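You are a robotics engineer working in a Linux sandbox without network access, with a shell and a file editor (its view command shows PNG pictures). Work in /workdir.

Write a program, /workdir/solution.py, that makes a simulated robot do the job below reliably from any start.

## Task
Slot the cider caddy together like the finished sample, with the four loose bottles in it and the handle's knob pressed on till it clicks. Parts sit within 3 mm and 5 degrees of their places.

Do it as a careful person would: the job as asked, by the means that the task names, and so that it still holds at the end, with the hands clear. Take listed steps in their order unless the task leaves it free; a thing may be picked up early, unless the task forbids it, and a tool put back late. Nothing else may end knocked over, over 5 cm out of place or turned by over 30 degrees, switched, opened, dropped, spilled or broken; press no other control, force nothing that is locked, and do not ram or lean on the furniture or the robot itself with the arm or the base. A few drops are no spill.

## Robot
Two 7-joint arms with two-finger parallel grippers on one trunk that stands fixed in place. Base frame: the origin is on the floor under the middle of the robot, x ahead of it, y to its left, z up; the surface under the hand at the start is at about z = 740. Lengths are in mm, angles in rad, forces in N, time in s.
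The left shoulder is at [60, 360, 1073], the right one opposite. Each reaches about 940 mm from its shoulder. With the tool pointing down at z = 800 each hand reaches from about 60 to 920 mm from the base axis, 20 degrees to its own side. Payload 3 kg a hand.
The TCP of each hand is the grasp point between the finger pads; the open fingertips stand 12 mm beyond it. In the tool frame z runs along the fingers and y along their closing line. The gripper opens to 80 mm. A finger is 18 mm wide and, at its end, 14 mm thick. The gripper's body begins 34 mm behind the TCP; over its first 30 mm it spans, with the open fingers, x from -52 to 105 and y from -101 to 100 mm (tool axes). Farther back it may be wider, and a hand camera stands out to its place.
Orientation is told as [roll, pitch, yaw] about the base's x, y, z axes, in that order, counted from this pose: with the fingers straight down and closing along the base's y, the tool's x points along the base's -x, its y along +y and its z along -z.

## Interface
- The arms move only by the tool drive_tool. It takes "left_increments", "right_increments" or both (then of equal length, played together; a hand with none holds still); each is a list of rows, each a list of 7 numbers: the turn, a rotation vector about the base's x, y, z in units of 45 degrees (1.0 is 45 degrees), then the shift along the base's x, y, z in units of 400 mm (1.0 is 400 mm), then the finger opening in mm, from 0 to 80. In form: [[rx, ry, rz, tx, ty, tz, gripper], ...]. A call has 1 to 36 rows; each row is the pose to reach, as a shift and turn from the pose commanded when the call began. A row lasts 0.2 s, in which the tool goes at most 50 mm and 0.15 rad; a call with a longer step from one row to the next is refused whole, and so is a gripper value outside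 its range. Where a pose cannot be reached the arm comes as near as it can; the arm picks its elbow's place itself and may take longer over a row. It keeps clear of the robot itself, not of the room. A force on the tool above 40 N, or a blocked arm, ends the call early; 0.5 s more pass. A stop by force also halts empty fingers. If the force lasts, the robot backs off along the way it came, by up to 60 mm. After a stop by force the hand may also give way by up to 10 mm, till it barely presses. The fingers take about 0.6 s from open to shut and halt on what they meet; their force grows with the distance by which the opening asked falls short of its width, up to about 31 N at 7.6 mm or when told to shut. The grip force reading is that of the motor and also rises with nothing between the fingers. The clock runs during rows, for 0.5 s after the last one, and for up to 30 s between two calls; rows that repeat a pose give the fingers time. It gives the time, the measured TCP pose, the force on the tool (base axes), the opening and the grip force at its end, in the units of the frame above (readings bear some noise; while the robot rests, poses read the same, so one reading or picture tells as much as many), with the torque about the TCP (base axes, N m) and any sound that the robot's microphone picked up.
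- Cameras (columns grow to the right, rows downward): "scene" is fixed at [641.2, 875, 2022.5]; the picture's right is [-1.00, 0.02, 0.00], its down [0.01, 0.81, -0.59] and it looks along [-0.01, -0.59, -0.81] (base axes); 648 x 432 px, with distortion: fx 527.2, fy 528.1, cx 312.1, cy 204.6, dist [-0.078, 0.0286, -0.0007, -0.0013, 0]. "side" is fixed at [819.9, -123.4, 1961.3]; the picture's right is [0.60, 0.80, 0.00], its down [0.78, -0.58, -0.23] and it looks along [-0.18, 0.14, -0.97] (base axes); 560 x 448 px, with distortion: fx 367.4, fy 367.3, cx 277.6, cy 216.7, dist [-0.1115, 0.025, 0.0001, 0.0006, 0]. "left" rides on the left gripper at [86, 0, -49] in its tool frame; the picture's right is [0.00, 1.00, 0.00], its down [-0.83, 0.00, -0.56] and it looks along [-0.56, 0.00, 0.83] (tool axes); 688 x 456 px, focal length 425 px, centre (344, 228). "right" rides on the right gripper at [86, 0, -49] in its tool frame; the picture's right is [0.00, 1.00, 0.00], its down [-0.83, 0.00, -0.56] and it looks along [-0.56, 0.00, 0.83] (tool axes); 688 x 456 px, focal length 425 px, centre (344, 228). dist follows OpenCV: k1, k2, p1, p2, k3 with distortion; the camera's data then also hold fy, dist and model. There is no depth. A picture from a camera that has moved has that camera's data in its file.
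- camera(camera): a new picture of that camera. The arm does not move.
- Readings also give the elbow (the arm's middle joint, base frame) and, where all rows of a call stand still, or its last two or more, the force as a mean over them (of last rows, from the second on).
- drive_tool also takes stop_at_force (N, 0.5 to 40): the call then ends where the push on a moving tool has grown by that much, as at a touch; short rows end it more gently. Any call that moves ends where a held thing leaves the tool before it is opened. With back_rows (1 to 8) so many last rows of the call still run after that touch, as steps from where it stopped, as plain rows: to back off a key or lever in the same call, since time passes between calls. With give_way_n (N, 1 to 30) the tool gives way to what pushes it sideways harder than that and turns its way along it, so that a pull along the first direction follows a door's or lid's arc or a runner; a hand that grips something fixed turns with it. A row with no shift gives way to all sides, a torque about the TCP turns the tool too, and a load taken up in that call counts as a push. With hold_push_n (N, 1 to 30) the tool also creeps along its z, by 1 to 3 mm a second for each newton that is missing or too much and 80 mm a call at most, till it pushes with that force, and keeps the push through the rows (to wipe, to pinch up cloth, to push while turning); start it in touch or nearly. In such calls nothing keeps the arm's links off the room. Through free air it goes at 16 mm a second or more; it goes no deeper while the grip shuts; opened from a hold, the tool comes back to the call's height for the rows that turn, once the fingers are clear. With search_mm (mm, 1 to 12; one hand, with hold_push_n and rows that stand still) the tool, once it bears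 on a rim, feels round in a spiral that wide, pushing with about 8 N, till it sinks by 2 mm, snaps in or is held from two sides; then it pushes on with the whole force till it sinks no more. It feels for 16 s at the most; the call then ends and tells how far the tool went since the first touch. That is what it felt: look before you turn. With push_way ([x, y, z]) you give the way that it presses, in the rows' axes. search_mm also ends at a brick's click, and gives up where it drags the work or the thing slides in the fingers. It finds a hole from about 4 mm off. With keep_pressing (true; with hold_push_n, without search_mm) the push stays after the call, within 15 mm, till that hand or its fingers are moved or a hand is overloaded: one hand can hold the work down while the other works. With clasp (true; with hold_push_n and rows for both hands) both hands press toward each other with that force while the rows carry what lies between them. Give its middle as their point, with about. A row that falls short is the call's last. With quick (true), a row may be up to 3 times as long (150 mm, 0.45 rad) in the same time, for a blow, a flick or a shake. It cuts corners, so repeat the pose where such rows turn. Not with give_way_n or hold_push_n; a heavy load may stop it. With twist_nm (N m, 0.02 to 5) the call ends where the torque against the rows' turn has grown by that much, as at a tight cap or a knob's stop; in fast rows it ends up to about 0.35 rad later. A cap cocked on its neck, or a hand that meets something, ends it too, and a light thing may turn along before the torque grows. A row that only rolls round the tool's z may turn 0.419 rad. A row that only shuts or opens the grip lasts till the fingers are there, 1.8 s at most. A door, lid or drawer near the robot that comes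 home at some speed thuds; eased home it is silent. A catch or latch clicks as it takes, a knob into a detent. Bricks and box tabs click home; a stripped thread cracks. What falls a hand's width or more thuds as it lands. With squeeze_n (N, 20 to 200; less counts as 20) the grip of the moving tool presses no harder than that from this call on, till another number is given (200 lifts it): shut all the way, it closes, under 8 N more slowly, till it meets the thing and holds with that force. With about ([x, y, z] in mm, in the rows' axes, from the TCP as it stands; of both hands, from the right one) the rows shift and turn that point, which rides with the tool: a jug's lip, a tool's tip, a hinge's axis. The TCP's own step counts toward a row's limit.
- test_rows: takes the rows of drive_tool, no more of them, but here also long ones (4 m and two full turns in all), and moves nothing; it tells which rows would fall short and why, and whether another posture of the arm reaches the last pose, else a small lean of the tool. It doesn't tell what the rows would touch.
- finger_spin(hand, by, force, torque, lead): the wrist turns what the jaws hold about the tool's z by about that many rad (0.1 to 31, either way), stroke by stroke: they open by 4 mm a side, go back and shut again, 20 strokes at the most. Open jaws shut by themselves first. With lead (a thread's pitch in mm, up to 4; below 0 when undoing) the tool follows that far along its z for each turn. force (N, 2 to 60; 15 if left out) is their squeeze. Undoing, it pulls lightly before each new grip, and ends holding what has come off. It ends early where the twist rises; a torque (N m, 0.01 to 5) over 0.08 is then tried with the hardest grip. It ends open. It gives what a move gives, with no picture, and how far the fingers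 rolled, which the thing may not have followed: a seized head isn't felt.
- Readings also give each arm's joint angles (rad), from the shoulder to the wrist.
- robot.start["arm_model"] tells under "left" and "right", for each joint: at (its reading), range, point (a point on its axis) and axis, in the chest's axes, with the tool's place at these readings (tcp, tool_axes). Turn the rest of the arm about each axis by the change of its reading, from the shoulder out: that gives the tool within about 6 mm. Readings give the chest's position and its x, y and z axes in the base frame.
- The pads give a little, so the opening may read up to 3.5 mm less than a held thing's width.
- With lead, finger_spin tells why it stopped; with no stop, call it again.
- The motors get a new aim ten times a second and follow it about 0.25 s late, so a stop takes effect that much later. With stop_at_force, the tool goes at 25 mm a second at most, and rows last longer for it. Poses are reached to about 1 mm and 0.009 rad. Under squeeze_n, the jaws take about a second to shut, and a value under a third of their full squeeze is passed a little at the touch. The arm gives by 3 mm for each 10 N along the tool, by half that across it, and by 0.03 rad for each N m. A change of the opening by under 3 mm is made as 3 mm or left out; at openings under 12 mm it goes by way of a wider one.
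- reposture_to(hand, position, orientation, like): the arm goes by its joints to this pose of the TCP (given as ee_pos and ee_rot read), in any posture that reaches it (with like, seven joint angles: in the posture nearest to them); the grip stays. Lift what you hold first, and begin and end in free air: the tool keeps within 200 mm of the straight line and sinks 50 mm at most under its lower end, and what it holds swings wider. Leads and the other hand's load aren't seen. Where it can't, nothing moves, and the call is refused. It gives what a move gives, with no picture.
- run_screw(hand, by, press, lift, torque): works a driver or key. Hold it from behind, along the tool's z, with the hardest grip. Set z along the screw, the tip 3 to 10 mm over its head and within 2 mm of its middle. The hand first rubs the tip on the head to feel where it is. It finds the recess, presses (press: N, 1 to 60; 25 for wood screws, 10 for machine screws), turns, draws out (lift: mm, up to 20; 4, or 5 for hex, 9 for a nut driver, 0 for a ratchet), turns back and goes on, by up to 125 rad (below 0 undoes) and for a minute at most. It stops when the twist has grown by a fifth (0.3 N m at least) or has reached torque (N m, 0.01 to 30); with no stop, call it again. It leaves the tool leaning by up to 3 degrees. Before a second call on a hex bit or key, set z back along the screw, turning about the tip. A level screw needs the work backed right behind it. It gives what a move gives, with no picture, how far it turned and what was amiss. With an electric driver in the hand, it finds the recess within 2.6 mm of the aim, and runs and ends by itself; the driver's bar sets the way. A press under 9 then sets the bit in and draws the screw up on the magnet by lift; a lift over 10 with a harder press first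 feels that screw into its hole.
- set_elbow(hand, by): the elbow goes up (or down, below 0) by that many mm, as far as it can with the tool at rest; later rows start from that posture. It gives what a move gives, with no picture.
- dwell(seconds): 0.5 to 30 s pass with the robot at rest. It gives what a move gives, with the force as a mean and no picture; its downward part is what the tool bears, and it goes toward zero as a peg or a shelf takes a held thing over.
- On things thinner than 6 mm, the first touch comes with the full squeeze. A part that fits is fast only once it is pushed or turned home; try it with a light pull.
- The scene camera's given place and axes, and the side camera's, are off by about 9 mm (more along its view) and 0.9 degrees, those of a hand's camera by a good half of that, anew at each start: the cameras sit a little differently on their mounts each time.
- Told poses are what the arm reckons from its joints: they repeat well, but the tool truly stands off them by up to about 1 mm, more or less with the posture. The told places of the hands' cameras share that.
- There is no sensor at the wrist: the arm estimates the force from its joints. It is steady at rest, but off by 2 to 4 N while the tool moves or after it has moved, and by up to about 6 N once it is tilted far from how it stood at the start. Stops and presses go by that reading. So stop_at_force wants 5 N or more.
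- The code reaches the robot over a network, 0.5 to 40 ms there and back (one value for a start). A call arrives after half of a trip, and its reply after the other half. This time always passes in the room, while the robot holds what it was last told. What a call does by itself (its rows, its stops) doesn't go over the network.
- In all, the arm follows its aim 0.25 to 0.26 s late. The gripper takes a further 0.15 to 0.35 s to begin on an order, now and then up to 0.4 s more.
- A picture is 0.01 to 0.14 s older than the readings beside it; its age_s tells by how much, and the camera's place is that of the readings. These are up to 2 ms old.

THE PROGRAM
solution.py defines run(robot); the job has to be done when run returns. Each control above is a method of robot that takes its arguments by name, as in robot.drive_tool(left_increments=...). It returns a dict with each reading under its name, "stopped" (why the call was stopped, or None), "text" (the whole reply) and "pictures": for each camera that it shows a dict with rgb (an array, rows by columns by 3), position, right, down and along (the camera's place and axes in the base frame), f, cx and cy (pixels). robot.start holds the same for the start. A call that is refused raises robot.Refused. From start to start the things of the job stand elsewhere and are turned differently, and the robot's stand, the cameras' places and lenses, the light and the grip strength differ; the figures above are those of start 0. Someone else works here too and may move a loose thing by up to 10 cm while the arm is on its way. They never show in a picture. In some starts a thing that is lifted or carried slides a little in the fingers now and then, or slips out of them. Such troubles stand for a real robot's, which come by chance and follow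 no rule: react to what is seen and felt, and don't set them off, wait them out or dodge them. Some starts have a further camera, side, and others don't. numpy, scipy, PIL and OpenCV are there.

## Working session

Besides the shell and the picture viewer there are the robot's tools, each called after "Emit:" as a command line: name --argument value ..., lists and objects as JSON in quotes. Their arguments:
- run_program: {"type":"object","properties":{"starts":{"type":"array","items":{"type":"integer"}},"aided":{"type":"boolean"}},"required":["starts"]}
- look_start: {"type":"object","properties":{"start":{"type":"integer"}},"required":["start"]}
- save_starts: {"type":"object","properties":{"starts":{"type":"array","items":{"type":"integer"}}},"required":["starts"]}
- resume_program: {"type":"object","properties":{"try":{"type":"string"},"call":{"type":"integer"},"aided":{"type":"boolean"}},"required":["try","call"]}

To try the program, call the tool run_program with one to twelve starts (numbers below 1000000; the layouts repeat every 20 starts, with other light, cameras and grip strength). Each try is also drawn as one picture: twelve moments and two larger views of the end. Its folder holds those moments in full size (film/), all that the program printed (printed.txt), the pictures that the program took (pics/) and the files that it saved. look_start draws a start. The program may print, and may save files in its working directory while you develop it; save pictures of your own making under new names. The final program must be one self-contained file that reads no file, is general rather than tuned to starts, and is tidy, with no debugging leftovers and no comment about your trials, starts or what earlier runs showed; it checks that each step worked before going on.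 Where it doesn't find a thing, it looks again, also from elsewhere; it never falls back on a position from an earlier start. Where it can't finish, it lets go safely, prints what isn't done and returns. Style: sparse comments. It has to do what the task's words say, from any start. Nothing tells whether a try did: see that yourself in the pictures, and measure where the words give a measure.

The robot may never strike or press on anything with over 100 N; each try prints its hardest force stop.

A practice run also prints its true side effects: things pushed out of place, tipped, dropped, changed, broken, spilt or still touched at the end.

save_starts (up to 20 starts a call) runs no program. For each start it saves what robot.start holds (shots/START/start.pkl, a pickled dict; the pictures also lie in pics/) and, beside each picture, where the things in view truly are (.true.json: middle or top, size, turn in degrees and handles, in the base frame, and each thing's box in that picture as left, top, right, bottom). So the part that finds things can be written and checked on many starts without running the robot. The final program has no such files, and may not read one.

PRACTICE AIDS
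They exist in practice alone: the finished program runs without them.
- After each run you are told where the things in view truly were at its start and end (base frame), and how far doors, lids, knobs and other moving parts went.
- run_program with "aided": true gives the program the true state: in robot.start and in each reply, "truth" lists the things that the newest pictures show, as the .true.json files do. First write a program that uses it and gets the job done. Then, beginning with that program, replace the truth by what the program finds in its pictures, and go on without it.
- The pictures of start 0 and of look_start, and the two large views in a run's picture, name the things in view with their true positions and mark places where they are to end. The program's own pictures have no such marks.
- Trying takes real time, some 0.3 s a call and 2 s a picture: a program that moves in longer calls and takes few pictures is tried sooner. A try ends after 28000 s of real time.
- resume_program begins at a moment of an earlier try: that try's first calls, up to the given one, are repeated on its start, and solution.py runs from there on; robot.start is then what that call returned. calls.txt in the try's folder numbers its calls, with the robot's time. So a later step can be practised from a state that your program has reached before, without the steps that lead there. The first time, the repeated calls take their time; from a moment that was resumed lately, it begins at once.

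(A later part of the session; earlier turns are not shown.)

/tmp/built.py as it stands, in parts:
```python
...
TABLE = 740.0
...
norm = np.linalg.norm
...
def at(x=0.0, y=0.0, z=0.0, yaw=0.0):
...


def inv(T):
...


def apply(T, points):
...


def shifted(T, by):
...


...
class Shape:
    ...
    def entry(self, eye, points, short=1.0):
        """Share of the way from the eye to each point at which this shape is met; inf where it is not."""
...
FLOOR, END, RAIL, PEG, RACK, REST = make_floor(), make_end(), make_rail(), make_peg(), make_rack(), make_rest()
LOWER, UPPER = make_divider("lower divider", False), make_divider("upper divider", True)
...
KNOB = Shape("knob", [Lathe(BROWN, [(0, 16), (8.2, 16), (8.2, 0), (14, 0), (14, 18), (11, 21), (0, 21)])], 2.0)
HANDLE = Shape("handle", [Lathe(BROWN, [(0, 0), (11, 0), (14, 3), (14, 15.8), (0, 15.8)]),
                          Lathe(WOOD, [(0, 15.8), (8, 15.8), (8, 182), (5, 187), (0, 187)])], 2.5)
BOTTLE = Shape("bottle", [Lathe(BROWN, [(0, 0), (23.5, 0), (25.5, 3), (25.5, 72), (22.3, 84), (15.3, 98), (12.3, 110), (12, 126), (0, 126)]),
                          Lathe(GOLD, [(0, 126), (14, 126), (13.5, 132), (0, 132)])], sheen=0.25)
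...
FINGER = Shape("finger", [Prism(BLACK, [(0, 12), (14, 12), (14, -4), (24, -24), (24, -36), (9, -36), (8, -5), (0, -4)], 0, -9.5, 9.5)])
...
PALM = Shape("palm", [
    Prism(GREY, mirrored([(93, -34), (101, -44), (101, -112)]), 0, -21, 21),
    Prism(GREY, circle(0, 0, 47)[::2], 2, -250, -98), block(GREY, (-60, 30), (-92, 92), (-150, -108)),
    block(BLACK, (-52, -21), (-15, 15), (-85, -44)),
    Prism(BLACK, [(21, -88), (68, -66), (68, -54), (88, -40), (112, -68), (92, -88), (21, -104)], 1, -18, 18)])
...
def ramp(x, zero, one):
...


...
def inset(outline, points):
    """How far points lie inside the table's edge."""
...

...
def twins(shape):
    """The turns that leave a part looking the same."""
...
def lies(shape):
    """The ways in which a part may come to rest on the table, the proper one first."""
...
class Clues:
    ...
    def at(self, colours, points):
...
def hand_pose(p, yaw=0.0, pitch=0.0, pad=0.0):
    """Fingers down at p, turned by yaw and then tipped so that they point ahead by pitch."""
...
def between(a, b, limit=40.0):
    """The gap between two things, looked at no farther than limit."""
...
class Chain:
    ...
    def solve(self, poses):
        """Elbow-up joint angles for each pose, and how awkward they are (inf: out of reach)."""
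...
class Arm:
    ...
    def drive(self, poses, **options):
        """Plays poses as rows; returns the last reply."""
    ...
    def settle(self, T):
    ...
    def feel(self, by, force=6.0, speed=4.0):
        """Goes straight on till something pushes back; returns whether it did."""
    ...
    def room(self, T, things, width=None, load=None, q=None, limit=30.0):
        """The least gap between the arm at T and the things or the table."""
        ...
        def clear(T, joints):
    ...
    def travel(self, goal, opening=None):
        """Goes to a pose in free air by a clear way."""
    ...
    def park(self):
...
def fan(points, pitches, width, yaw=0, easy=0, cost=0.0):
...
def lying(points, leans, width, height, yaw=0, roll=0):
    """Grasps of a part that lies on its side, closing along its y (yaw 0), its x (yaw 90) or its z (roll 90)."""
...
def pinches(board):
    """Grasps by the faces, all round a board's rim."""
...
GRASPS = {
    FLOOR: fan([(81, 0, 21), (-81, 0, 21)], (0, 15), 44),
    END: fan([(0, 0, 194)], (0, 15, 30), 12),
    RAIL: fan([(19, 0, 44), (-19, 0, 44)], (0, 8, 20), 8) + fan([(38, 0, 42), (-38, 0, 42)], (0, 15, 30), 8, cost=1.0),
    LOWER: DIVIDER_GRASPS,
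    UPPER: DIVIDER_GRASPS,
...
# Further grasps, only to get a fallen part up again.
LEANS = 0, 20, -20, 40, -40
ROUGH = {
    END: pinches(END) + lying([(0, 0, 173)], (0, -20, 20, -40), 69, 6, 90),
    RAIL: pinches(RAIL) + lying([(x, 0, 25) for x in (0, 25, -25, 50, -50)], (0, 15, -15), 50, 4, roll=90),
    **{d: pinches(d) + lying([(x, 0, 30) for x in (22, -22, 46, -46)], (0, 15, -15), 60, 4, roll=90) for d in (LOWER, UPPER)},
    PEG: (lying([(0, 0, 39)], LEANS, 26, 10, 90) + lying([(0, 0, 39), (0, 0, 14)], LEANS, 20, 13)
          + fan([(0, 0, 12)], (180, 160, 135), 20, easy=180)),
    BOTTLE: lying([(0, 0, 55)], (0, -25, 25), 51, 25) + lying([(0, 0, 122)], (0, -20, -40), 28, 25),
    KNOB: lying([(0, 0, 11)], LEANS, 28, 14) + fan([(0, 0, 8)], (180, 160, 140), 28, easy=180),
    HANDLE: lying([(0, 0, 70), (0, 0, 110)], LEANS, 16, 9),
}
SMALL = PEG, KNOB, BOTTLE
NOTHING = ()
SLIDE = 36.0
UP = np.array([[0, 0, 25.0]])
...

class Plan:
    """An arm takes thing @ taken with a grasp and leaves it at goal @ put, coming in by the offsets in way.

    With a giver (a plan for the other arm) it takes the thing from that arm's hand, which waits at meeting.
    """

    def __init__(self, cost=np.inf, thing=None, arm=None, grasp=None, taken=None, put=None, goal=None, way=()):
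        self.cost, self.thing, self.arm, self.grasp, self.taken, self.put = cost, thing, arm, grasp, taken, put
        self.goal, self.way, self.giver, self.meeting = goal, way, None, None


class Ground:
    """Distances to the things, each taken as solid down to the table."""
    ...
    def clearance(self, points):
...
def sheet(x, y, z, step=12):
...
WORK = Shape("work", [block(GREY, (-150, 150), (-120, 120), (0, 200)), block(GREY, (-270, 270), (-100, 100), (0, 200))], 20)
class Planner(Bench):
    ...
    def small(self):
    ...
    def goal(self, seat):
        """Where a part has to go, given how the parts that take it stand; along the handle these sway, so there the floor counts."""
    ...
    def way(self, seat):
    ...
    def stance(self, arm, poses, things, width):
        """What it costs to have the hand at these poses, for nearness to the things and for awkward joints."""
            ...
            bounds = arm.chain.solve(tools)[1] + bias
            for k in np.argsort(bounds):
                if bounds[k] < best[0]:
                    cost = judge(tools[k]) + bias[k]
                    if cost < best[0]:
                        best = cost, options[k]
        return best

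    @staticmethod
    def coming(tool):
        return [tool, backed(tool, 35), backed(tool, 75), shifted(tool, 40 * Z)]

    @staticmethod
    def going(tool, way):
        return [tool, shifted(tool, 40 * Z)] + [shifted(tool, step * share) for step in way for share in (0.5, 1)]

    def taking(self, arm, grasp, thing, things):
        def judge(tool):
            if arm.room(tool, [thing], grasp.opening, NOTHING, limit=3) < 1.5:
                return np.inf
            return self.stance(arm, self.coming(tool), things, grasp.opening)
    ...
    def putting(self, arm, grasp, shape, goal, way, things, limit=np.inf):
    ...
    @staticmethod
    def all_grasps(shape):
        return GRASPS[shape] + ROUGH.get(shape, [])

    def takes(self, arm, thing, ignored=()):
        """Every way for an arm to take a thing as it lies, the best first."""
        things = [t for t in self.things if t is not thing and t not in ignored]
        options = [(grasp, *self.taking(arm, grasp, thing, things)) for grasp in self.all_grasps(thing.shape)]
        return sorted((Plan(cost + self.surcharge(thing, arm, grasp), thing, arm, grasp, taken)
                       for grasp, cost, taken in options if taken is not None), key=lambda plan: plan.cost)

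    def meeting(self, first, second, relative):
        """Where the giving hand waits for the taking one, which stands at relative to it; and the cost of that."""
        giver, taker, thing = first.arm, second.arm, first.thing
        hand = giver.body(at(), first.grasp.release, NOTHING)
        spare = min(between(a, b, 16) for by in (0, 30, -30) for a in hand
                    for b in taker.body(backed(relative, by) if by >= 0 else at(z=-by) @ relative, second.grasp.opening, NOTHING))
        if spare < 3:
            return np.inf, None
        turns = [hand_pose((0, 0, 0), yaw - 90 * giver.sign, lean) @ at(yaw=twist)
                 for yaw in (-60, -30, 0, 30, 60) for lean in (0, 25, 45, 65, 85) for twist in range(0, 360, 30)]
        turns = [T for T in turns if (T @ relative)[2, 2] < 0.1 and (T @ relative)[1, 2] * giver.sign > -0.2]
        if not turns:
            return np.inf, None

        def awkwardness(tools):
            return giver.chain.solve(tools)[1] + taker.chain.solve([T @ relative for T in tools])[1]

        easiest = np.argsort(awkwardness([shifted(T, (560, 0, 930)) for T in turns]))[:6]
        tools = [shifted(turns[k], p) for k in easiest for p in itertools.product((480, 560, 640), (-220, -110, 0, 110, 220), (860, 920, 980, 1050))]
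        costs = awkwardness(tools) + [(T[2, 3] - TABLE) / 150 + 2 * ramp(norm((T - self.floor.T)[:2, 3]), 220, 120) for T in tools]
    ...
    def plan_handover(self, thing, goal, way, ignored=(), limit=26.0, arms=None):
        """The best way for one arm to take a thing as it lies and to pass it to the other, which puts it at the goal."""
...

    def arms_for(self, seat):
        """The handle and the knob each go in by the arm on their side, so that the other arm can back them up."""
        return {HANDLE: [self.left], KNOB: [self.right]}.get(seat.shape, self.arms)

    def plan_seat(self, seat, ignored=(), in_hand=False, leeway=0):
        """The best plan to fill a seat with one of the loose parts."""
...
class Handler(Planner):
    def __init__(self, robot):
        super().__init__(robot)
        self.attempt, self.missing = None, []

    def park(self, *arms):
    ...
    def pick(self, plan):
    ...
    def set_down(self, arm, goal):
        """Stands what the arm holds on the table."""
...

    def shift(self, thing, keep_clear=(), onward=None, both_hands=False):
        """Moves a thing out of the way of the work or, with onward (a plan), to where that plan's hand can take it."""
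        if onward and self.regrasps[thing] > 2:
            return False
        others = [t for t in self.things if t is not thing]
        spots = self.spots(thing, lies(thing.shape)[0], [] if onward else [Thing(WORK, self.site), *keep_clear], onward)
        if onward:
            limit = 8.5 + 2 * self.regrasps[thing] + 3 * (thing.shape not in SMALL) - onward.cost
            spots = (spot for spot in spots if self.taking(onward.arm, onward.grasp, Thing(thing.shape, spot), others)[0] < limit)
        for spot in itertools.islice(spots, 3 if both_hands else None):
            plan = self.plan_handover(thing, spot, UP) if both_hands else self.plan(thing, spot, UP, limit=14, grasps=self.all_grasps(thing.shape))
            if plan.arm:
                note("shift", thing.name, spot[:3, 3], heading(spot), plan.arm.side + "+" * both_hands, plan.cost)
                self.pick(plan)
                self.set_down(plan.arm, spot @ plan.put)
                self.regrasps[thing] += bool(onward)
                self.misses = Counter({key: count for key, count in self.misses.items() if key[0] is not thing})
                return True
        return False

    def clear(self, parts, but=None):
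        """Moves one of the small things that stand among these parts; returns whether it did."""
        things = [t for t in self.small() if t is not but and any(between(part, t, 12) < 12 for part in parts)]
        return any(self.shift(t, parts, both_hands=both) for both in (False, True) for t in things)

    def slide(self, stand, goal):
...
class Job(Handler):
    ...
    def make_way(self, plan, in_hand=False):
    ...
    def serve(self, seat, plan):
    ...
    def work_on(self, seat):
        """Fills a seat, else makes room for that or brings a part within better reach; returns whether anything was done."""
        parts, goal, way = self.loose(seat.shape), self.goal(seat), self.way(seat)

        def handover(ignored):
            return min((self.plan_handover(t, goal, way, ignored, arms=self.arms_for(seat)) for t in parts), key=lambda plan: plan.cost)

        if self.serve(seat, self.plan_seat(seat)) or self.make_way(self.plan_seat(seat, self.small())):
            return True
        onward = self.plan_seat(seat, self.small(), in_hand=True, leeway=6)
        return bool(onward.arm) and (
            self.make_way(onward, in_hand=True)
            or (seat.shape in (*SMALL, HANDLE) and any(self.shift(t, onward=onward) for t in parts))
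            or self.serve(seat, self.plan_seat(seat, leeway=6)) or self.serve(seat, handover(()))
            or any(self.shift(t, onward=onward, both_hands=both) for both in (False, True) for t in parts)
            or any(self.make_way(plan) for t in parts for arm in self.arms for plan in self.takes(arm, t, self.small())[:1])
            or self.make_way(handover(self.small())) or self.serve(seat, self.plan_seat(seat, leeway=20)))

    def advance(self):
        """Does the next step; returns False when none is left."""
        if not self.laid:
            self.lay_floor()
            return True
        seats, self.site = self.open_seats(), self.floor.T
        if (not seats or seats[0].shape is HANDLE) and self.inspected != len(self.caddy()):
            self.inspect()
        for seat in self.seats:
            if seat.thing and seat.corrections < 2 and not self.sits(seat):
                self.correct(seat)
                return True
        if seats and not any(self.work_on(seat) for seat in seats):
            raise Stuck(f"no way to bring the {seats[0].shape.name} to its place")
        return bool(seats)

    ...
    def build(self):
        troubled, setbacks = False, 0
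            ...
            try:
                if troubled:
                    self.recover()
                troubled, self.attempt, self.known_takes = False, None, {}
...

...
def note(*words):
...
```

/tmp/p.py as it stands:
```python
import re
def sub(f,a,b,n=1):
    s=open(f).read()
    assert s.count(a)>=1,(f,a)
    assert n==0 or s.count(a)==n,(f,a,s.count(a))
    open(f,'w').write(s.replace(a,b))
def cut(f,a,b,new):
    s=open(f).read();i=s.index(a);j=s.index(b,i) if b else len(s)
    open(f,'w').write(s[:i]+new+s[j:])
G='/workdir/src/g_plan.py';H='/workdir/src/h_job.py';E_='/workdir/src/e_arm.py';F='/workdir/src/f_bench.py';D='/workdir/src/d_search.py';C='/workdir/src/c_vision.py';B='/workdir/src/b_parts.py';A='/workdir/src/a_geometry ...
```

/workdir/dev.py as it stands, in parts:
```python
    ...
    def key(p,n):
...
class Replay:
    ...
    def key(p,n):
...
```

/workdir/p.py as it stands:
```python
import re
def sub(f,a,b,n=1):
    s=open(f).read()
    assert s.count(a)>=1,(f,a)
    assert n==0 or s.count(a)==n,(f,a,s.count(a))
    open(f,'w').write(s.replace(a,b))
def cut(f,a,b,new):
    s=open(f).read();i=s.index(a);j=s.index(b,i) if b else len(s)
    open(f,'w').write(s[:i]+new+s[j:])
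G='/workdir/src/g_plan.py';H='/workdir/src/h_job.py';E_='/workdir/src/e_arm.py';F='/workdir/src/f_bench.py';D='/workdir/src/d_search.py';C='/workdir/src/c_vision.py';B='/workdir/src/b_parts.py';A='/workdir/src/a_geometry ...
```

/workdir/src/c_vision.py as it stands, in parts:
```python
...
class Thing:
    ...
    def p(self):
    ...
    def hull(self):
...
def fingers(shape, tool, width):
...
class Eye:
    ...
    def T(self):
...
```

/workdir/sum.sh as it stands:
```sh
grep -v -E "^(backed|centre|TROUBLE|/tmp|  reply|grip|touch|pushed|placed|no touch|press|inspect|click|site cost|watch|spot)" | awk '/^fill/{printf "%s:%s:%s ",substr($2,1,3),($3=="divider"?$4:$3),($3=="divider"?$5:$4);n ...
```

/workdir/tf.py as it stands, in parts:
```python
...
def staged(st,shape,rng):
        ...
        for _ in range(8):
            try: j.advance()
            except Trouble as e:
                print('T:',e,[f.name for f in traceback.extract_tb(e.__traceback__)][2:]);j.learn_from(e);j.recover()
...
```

```bash
cd /workdir && cat > e3.py <<'EOF'
from tf import *
for n in map(int,sys.argv[1:]):
    rng=np.random.default_rng(n);shape=[LOWER,END,PEG,RAIL,BOTTLE,HANDLE,KNOB,UPPER][n%8];st=[0,1,3,5,9,14,16,19][rng.integers(8)]
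    j,seat,thing,k=staged(st,shape,rng);print('==',n,shape.name,k,thing.middle,thing.T[:3,2])
    things=[t for t in j.things if t is not thing];G_=j.all_grasps(shape)
    for a in j.arms:
        print(a.side,'takes',[(G_.index(p.grasp),round(p.cost,1)) for p in j.takes(a,thing)][:8],'free',len(j.takes(a,thing,things)),'nosmall',len(j.takes(a,thing,j.small())),
          'puts',[(i,round(c,1)) for i,g in enumerate(GRASPS[shape]) for c,p in [j.putting(a,g,shape,j.goal(seat),j.way(seat),things)] if p is not None])
EOF
python3 e3.py 1 9 3 11 27 2 10 29 30 31 6 5 2>&1 | sed 's/np.float64//g' | cut -c1-250; python3 mont.py v/a.png 3 0.62 v/f1.png v/f9.png v/f3.png v/f11.png v/f27.png v/f2.png v/f10.png v/f29.png v/f30.png v/f31.png v/f6.png v/f5.png
```

```text
== 1 end 1 [ 693.72 -151.33  746.  ] [-0.85 -0.53  0.  ]
left takes [] free 3 nosmall 0 puts [(0, (0.5)), (1, (0.1)), (2, (0.5)), (3, (0.1)), (4, (0.5))]
right takes [] free 6 nosmall 0 puts [(0, (0.1)), (1, (0.3)), (2, (0.1)), (3, (0.5)), (4, (0.1))]
== 9 end 1 [ 691.96 -167.95  746.  ] [-0.94 -0.35  0.  ]
left takes [] free 3 nosmall 0 puts [(0, (0.5)), (1, (0.1)), (2, (0.5)), (3, (0.1)), (4, (0.5))]
right takes [] free 6 nosmall 0 puts [(0, (0.1)), (1, (0.3)), (2, (0.1)), (3, (0.5)), (4, (0.1))]
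== 3 rail 1 [653.14 145.13 744.  ] [-0.23  0.97  0.  ]
left takes [] free 30 nosmall 0 puts [(0, (2.7)), (5, (1.9)), (7, (1.6)), (17, (0.2))]
right takes [] free 16 nosmall 0 puts [(0, (2.8)), (5, (2.0)), (7, (1.7)), (17, (0.3))]
== 11 rail 1 [602.95 115.78 744.  ] [-0.14 -0.99  0.  ]
left takes [] free 30 nosmall 0 puts [(0, (2.8)), (5, (2.1)), (7, (1.7)), (17, (0.3))]
right takes [] free 28 nosmall 0 puts [(0, (3.1)), (5, (1.9)), (7, (1.6)), (17, (0.2))]
== 27 rail 1 [ 714.59 -124.57  744.  ] [-0.59  0.8   0.  ]
left takes [] free 0 nosmall 0 puts [(0, (3.0)), (5, (2.0)), (7, (1.8)), (17, (0.5))]
right takes [] free 28 nosmall 0 puts [(0, (2.8)), (5, (2.0)), (7, (1.7)), (17, (0.3))]
== 2 peg 1 [472.19  88.22 750.  ] [ 0.92 -0.38  0.  ]
left takes [] free 14 nosmall 0 puts [(12, (5.4)), (14, (6.9)), (15, (4.2)), (17, (4.5)), (19, (4.7))]
right takes [] free 14 nosmall 0 puts []
== 10 peg 1 [ 670.76 -190.92  750.  ] [-0.93  0.37  0.  ]
left takes [] free 10 nosmall 0 puts []
right takes [(33, (3.9)), (37, (6.9))] free 14 nosmall 2 puts [(12, (2.4)), (14, (2.4)), (15, (3.3)), (17, (3.4)), (19, (3.5))]
== 29 handle 0 [605.27 300.24 751.24] [-0.99  0.1  -0.03]
left takes [] free 15 nosmall 0 puts [(0, (3.2)), (1, (6.6))]
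right takes [] free 0 nosmall 0 puts []
== 30 knob 1 [ 511.97 -367.51  754.  ] [0.14 0.99 0.  ]
left takes [] free 1 nosmall 0 puts [(5, (9.4)), (6, (10.3)), (7, (9.3)), (8, (10.4))]
right takes [(9, (3.4)), (13, (4.2)), (10, (4.5)), (16, (5.0)), (11, (5.2)), (12, (5.3))] free 8 nosmall 6 puts [(0, (2.4)), (1, (2.7)), (2, (4.3)), (3, (3.3)), (4, (4.3)), (5, (3.2)), (6, (3.3)), (7, (3.2)), (8, (3.3))]
== 31 upper divider 1 [623.73 -20.11 744.  ] [-0.54  0.84  0.  ]
left takes [] free 24 nosmall 0 puts [(0, (1.2)), (1, (2.8)), (2, (1.9)), (4, (2.3)), (5, (1.4)), (6, (2.1)), (7, (2.6)), (8, (2.5)), (10, (0.2)), (11, (0.4)), (12, (0.2)), (13, (0.6)), (14, (0.2)), (15, (3.6)), (16, (0.5)), (17, (0.4)), (18, (0.4)),
right takes [] free 24 nosmall 0 puts [(0, (1.0)), (1, (2.4)), (2, (2.2)), (4, (4.1)), (5, (1.0)), (6, (1.9)), (7, (2.4)), (8, (4.8)), (10, (0.0)), (11, (0.0)), (12, (0.6)), (13, (1.8)), (14, (2.3)), (15, (6.2)), (17, (0.0)), (18, (0.4)), (19, (0.0))
== 6 knob 2 [ 528.7  -366.35  750.5 ] [ 0. -0. -1.]
left takes [] free 0 nosmall 0 puts [(5, (9.0)), (6, (10.1)), (7, (8.9)), (8, (10.2))]
right takes [(19, (3.4)), (20, (4.2)), (21, (4.6))] free 3 nosmall 3 puts [(0, (2.6)), (1, (2.9)), (2, (2.8)), (3, (3.4)), (4, (3.3)), (5, (3.2)), (6, (3.1)), (7, (3.2)), (8, (3.1))]
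== 5 handle 0 [440.58 138.47 751.24] [-0.34  0.94 -0.03]
left takes [(12, (4.4)), (13, (4.6)), (20, (5.7)), (7, (5.8)), (6, (6.6)), (17, (6.8)), (16, (7.3))] free 16 nosmall 7 puts [(0, (3.0)), (1, (8.1))]
right takes [(6, (2.8)), (12, (3.6)), (16, (4.0)), (20, (6.1))] free 10 nosmall 4 puts [(0, (10.0)), (1, (8.9))]
```

View /workdir/v/a.png

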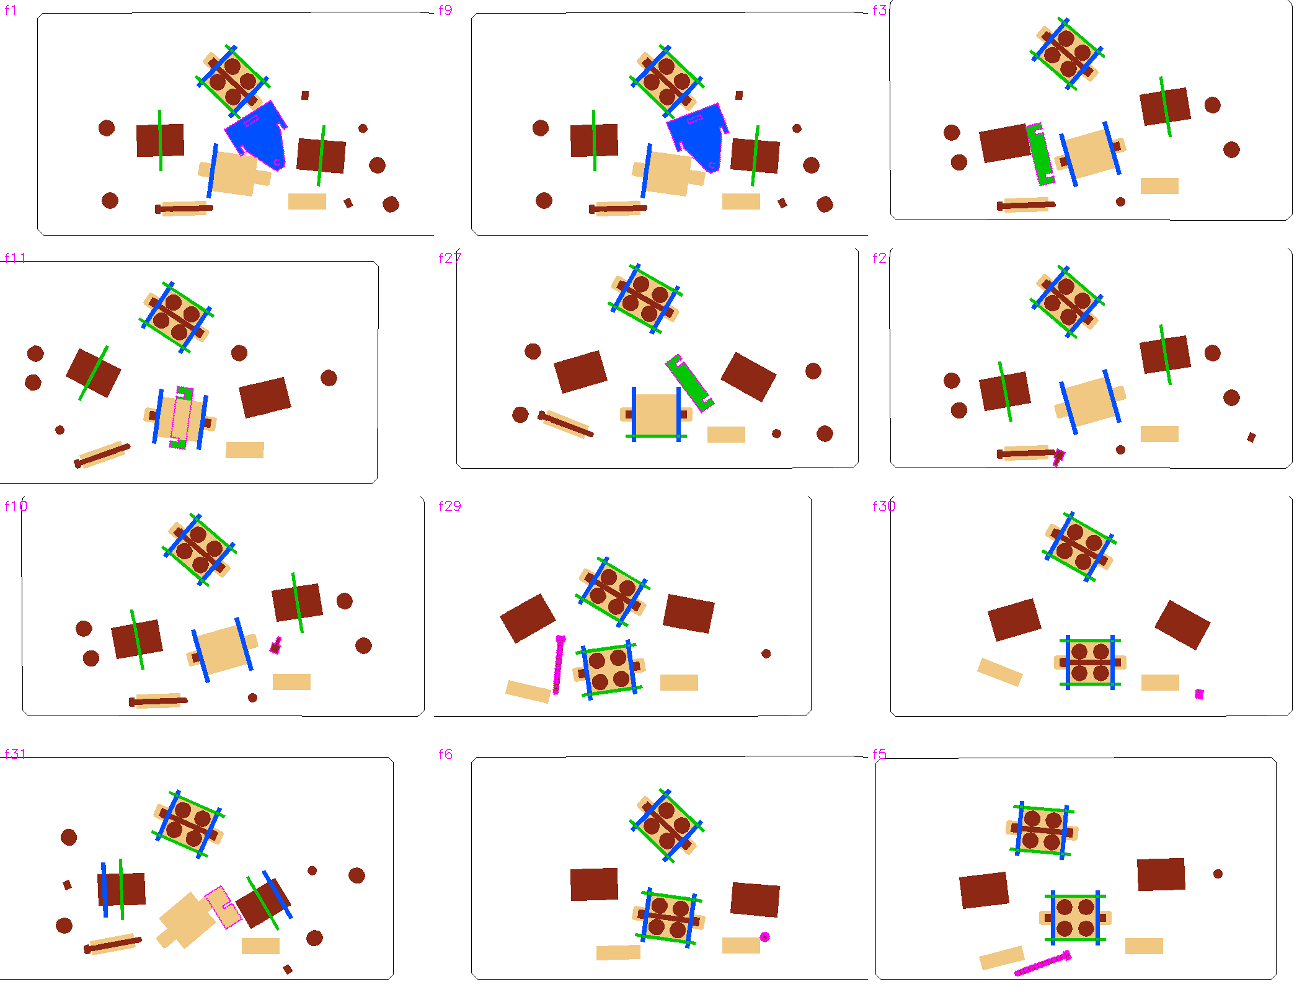

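```bash
cd /workdir && cat > q.py <<'EOF'
from p import *
cut(G,'LEANS = 0, 20','SMALL = PEG','''LEANS = 0, 20, -20, 40, -40
ROUGH = {
    END: pinches(END) + lying([(0, 0, 173)], LEANS, 69, 6, 90) + lying([(0, 0, 190)], (0, -20, -40), 54, 6, 90),
    RAIL: pinches(RAIL) + lying([(x, 0, 25) for x in (0, 25, -25, 50, -50)], (0, 15, -15, 30, -30), 50, 4, roll=90),
    **{d: pinches(d) + lying([(x, 0, 30) for x in (22, -22, 50, -50)], (0, 15, -15, 30, -30), 60, 4, roll=90) for d in (LOWER, UPPER)},
    PEG: (lying([(0, 0, 39)], LEANS, 26, 10, 90) + lying([(0, 0, 39), (0, 0, 14)], LEANS, 20, 13)
          + lying([(0, 0, 26)], (0, 25, -25), 52, 10, roll=90) + lying([(0, 0, 26)], (0, 25, -25), 52, 13, 90, 90)
          + fan([(0, 0, 12)], (180, 160), 20, easy=180) + fan([(2.5, 0, 12), (-2.5, 0, 12)], (135,), 20, easy=180)),
    BOTTLE: lying([(0, 0, 55)], (0, -25, 25, -45), 51, 25) + lying([(0, 0, 25)], (25, 50), 51, 25) + lying([(0, 0, 122)], (0, -25, -50), 28, 25),
    KNOB: (lying([(0, 0, 11)], LEANS, 28, 14) + lying([(0, 0, 10.5)], (0,), 21, 11, roll=90)
           + fan([(0, 0, 8)], (180, 160), 28, easy=180) + fan([(1, 0, 5.5), (-1, 0, 5.5)], (132,), 28, easy=180)),
    HANDLE: lying([(0, 0, 6)], (0, 30, 55), 28, 14) + lying([(0, 0, z) for z in (45, 85, 130, 174)], (0, 30, -30, -55), 16, 8),
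}
''')
sub(G,'''class Plan:
''','''def all_grasps(shape):
    return GRASPS[shape] + ROUGH.get(shape, [])


def hand_points(tool, opening):
    return np.concatenate([apply(tool, PALM.hull[::12])] + [finger.hull[::3] for finger in fingers(FINGER, tool, opening)])


def suited(shape, grasp, lie):
    """The lie, labelled so that a grasp comes from above and clears the table; None if it cannot."""
    T = min((lie @ twin for twin in twins(shape)), key=lambda T: (T @ grasp.T)[2, 2])
    tool = T @ grasp.T
    return T if tool[2, 2] < -0.3 and min(part.lowest for part in [Thing(PALM, tool)] + fingers(FINGER, tool, grasp.opening)) > 2 else None


def ladder(shape, grasp):
    """The lies by way of which a part can be brought into a grasp, the nearest first; each with the grasp that takes it on."""
    rests, steps, grasps = lies(shape), {}, [grasp]
    for _ in rests:
        for (k, lie), option in itertools.product(enumerate(rests), sorted(grasps, key=lambda option: option.cost)):
            if k not in steps and (T := suited(shape, option, lie)) is not None:
                steps[k] = T, option
        grasps = [option for option in all_grasps(shape)
                  if shape in BOARDS or any(suited(shape, option, rests[k]) is not None for k in steps)]
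    return [step for k, step in steps.items() if k or shape not in BOARDS]


class Plan:
''')
sub(G,'''    @staticmethod
    def all_grasps(shape):
        return GRASPS[shape] + ROUGH.get(shape, [])

''','')
sub(G,'self.all_grasps','all_grasps')
sub(G,'SMALL = PEG, KNOB, BOTTLE\n','SMALL, BOARDS = (PEG, KNOB, BOTTLE), (END, RAIL, LOWER, UPPER)\n')
sub(G,'''    def arms_for(self''','''    def openings(self, thing, others, ground):
        """Shifts along the table that are free for a part, those first after which a hand has most room to take it."""
        gaps, shifts = {t: between(thing, t, 6) for t in others}, []
        for yaw in range(0, 360, 15):
            for length in range(12, 200, 12):
                moved = Thing(thing.shape, at(yaw=yaw) @ at(length) @ at(yaw=-yaw) @ thing.T)
                if inset(self.outline, moved.middle) < 40 or any(between(moved, t, 6) < before - 1.5 for t, before in gaps.items()):
                    break
                shifts += [moved.p - thing.p] * (length > 20)
        options = [(tool, grasp.opening) for grasp in all_grasps(thing.shape) for twin in twins(thing.shape)
                   if (tool := thing.T @ twin @ grasp.T)[2, 2] < -0.5 and abs(tool[2, 1]) < 0.1 + 0.3 * (thing.shape in BOARDS)]
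        if not (shifts and options):
            return []
        awkward = np.minimum(*(arm.chain.solve([tool for tool, _ in options])[1] for arm in self.arms))
        shifts = np.array(shifts)
        costs = [np.minimum(extra, 9) + 9 * ramp(ground.clearance(hand_points(*option) + shifts[:, None]).min(1), 25, 0)
                 for option, extra in zip(options, awkward)]
        return shifts[np.argsort(np.sort(costs, 0)[:3].mean(0) + norm(shifts, axis=1) / 60)]

    def plan_drag(self, thing, ignored=()):
        """An arm, its pose with the shut fingertips on top of a part, and the shift by which they draw it into the open."""
        others = [t for t in self.things if t is not thing and t not in ignored]
        ground, sky = Ground(others), thing.middle + 9000 * Z
        feet = (thing.middle + sheet(48, 48, 0, 8)) * [1, 1, 0] + TABLE * Z
        tops = sky + (feet - sky) * thing.shape.entry(apply(inv(thing.T), sky), apply(inv(thing.T), feet), 0)[:, None].clip(0, 1)
        heights = tops[:, 2].reshape(13, 13) - TABLE
        firm = ndimage.minimum_filter(heights, 3 if thing.shape in BOARDS else 1).ravel() > (4 if thing.shape in BOARDS else 0.85 * heights.max())
        tops = sorted(tops[firm], key=lambda top: norm(top - thing.middle))
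        hands = [hand_pose((0, 0, 0), yaw, lean) @ at(9.5 * np.sign(lean), 0, -12) for yaw in range(0, 360, 30) for lean in (0, 25, 45)]
        presses = [(shifted(hand, top), norm(top - thing.middle) / 25 + 4 * (1 + hand[2, 2])) for top in tops[::len(tops) // 7 + 1] for hand in hands]
        options = sorted(((cost + awkward, arm, tool) for arm in self.arms if presses
                          for (tool, cost), awkward in zip(presses, arm.chain.solve([tool for tool, _ in presses])[1])
                          if np.isfinite(awkward) and arm.room(tool, others, 0, limit=4) > 3), key=lambda option: option[0])
        for by in self.openings(thing, others, ground)[:40] if options else ():
            for _, arm, tool in options[:40]:
                if self.stance(arm, [shifted(tool, by * share + z * Z) for share, z in ((1, 0), (0.5, 0), (0, 0), (0, 40), (1, 40))], others, 0) < 12:
                    return arm, tool, by

    def arms_for(self''')

cut(H,'    def shift(self','    def clear(self','''    def carry(self, thing, spots, both_hands=False):
        """Takes a thing to the first of these spots that it can be brought to; returns whether there was one."""
        for spot in itertools.islice(spots, 3 if both_hands else None) if any(self.takes(arm, thing) for arm in self.arms) else ():
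            plan = self.plan_handover(thing, spot, UP) if both_hands else self.plan(thing, spot, UP, limit=15, grasps=all_grasps(thing.shape))
            if plan.arm:
                note("shift", thing.name, spot[:3, 3], spot[2, :3], plan.arm.side + "+" * both_hands, plan.cost)
                self.pick(plan)
                self.set_down(plan.arm, spot @ plan.put)
                self.misses = Counter({key: count for key, count in self.misses.items() if key[0] is not thing})
                return True
        return False

    def shift(self, thing, keep_clear=()):
        """Moves a thing out of the way of the work."""
        return any(self.carry(thing, self.spots(thing, lie, [Thing(WORK, self.site), *keep_clear])) for lie in lies(thing.shape))

    def regrasp(self, thing, onward, both_hands=False):
        """Leaves a thing where and how the hand of a plan can better take it."""
        others = [t for t in self.things if t is not thing]
        for lie, grasp in ladder(thing.shape, onward.grasp) if self.regrasps[thing] < 4 else ():
            spots = (spot for spot in self.spots(thing, lie, [], Plan(arm=onward.arm, grasp=grasp))
                     if self.taking(onward.arm, grasp, Thing(thing.shape, spot), others)[0] < max(8.5 - onward.cost, 3.5) + 2 * self.regrasps[thing])
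            if self.carry(thing, spots, both_hands):
                self.regrasps[thing] += 1
                return True
        return False

    def drag(self, thing):
        """Presses on a part that lies too tight for any grasp and draws it into the open."""
        plan = self.drags[thing] < 5 and self.plan_drag(thing)
        if not plan:
            return False
        arm, tool, by = plan
        note("shift", thing.name, by, "drag", 0)
        self.drags[thing] += 1
        self.park(arm.other)
        arm.travel(shifted(tool, 40 * Z), 0)
        arm.settle(shifted(tool, 8 * Z))
        if arm.feel(-11 * Z, 6, 1.5):
            arm.drive([shifted(arm.T, -2.5 * Z)] * 2)
            arm.feel(by, 16)
        thing.T = shifted(thing.T, (arm.T - tool)[:3, 3] * [1, 1, 0])
        arm.feel(40 * Z, 30, 5)
        self.missing.append(thing)
        return True

''')
sub(H,'''        things = [t for t in self.small() if t is not but and any(between(part, t, 12) < 12 for part in parts)]
        return any(self.shift(t, parts, both_hands=both) for both in (False, True) for t in things)
''','''        things = [t for t in self.small() if t is not but and any(between(part, t, 12) < 12 for part in parts)]
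        return any(self.shift(t, parts) for t in things)
''')
sub(H,"self.attempt, self.missing = None, []","self.attempt, self.missing, self.drags = None, [], Counter()")
cut(H,'''        return bool(onward.arm) and (''','    def advance(','''        return bool(onward.arm) and (
            self.make_way(onward, in_hand=True)
            or (seat.shape not in BOARDS and any(self.regrasp(t, onward) for t in parts))
            or self.serve(seat, self.plan_seat(seat, leeway=6)) or self.serve(seat, handover(()))
            or (seat.shape in BOARDS and any(self.regrasp(t, onward) for t in parts))
            or any(self.regrasp(t, onward, both_hands=True) for t in parts)
            or any(self.make_way(plan) for t in parts for arm in self.arms for plan in self.takes(arm, t, self.small())[:1])
            or self.serve(seat, self.plan_seat(seat, leeway=20)) or any(self.drag(t) for t in parts))

''')
sub(H,"                if troubled:\n","                if troubled or self.missing:\n")
sub('tf.py',"            try: j.advance()\n","            try: j.advance();j.missing.clear()\n")
EOF
python3 q.py; cat > q.py <<'EOF'
from dev import *
for s,g in ((PEG,GRASPS[PEG][12]),(PEG,GRASPS[PEG][17]),(KNOB,GRASPS[KNOB][0]),(BOTTLE,GRASPS[BOTTLE][0]),(HANDLE,GRASPS[HANDLE][0]),(END,GRASPS[END][0]),(RAIL,GRASPS[RAIL][5]),(UPPER,GRASPS[UPPER][0])):
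    t0=time.time();print(s.name,len(all_grasps(s)),[(T[2,:3].round(1).tolist(),all_grasps(s).index(o),(T@o.T)[:3,2].round(1).tolist(),(T@o.T)[2,0].round(1)) for T,o in ladder(s,g)],round(time.time()-t0,1))
print(hand_pose((0,0,0),0,25)@at(9.5,0,-12)@np.array([[9.5,0,12,1],[-9.5,0,12,1]]).T)
EOF
python3 q.py | sed 's/np.float64//g'; (timeout 550 python3 tf.py 1 2 3 5 6 9 2>&1 | sh sum.sh > /tmp/m1 &  timeout 550 python3 tf.py 10 11 27 29 30 31 17 2>&1| sh sum.sh >/tmp/m2; wait); cat /tmp/m1 /tmp/m2 | grep . | cut -c1-250
```

```text
peg 79 [([0.0, 0.0, 1.0], 12, [-0.0, -0.9, -0.5], (0.9)), ([0.0, 1.0, 0.0], 12, [-0.0, 0.5, -0.9], (-0.5)), ([-1.0, 0.0, 0.0], 45, [-0.3, 0.0, -0.9], (-0.3)), ([0.0, 0.0, -1.0], 52, [0.9, -0.0, -0.3], (0.9))] 0.0
peg 79 [([0.0, 0.0, 1.0], 17, [0.0, 0.7, -0.8], (-0.7)), ([0.0, -1.0, 0.0], 17, [-0.0, 0.8, -0.7], (0.8)), ([-1.0, 0.0, 0.0], 45, [-0.3, 0.0, -0.9], (-0.3)), ([0.0, 0.0, -1.0], 52, [0.9, -0.0, -0.3], (0.9))] 0.0
knob 28 [([0.0, 0.0, 1.0], 0, [0.0, 0.0, -1.0], (0.0))] 0.0
bottle 25 [([0.0, 0.0, 1.0], 0, [0.0, 0.0, -1.0], (0.0)), ([-1.0, -0.0, 0.0], 10, [-0.0, 0.4, -0.9], (-0.4))] 0.0
handle 40 [([-1.0, -0.0, -0.0], 0, [-0.0, 0.0, -1.0], (0.0))] 0.0
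end 117 [([0.0, -1.0, 0.0], 101, [-0.0, 0.0, -1.0], (0.0))] 0.0
rail 127 [([0.0, -1.0, 0.0], 77, [-0.0, 0.0, -1.0], (-0.0))] 0.0
upper divider 120 [([0.0, -1.0, 0.0], 80, [-0.0, 0.0, -1.0], (-0.0))] 0.0
[[-17.22   0.  ]
 [  0.     0.  ]
 [ -8.03   0.  ]
 [  1.     1.  ]]
#1/5/end1/694,-151/gap3 [>end drag 0.0] [>end drag 0.0] [>end drag 0.0] [>end drag 0.0] [>end drag 0.0] FAIL no way to bring the end to its place ['advance']
cpu 6
#2/16/peg1/472,88/gap2 [>peg left 13.5] (nw) peg:left:8.5 cpu 9
#3/16/rai1/653,145/gap0 [>rail drag 0.0] [>rail drag 0.0] [>rail drag 0.0] [>rail drag 0.0] [>rail drag 0.0] FAIL no way to bring the rail to its place ['advance']
cpu 10
#5/14/han0/441,138/gap26 [>handle left 6.1] han:left:7.0 cpu 6
#6/5/kno2/529,-366/gap3 [>knob drag 0.0] [>knob drag 0.0] [>knob drag 0.0] [>knob drag 0.0] [>knob drag 0.0] FAIL no way to bring the knob to its place ['advance']
cpu 24
#9/5/end1/692,-168/gap6 [>end drag 0.0] [>end drag 0.0] [>end drag 0.0] [>end drag 0.0] [>end drag 0.0] FAIL no way to bring the end to its place ['advance']
cpu 7
#10/16/peg1/671,-191/gap34 [>peg right 8.3] peg:right:6.9 cpu 9
#11/1/rai1/603,116/gap8 FAIL no way to bring the rail to its place ['advance']
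cpu 5
#27/0/rai1/715,-125/gap7 [>rail drag 0.0] [>rail drag 0.0] [>rail drag 0.0] [>rail drag 0.0] [>rail drag 0.0] FAIL no way to bring the rail to its place ['advance']
cpu 13
#29/19/han0/605,300/gap8 [>handle left 13.7] han:left:5.9 cpu 6
#30/0/kno1/512,-368/gap56 [>knob drag 0.0] [>knob drag 0.0] [>knob drag 0.0] [>knob drag 0.0] [>knob drag 0.0] FAIL no way to bring the knob to its place ['advance']
cpu 86
#31/9/upp1/624,-20/gap8 [>upper drag 0.0] [>upper drag 0.0] [>upper drag 0.0] [>upper drag 0.0] [>upper drag 0.0] FAIL no way to bring the upper divider to its place ['advance']
cpu 17
#17/14/end1/853,-397/gap2 [>bottle right 1.0] end:left+:9.0 cpu 10
```

```bash
cd /workdir && wc -l src/*.py
```

```text
   241 src/a_geometry.py
    70 src/b_parts.py
    26 src/c0_colour.py
   238 src/c_vision.py
   221 src/d_search.py
   361 src/e_arm.py
   156 src/f_bench.py
   530 src/g_plan.py
   732 src/h_job.py
     8 src/z_note.py
  2583 total
```

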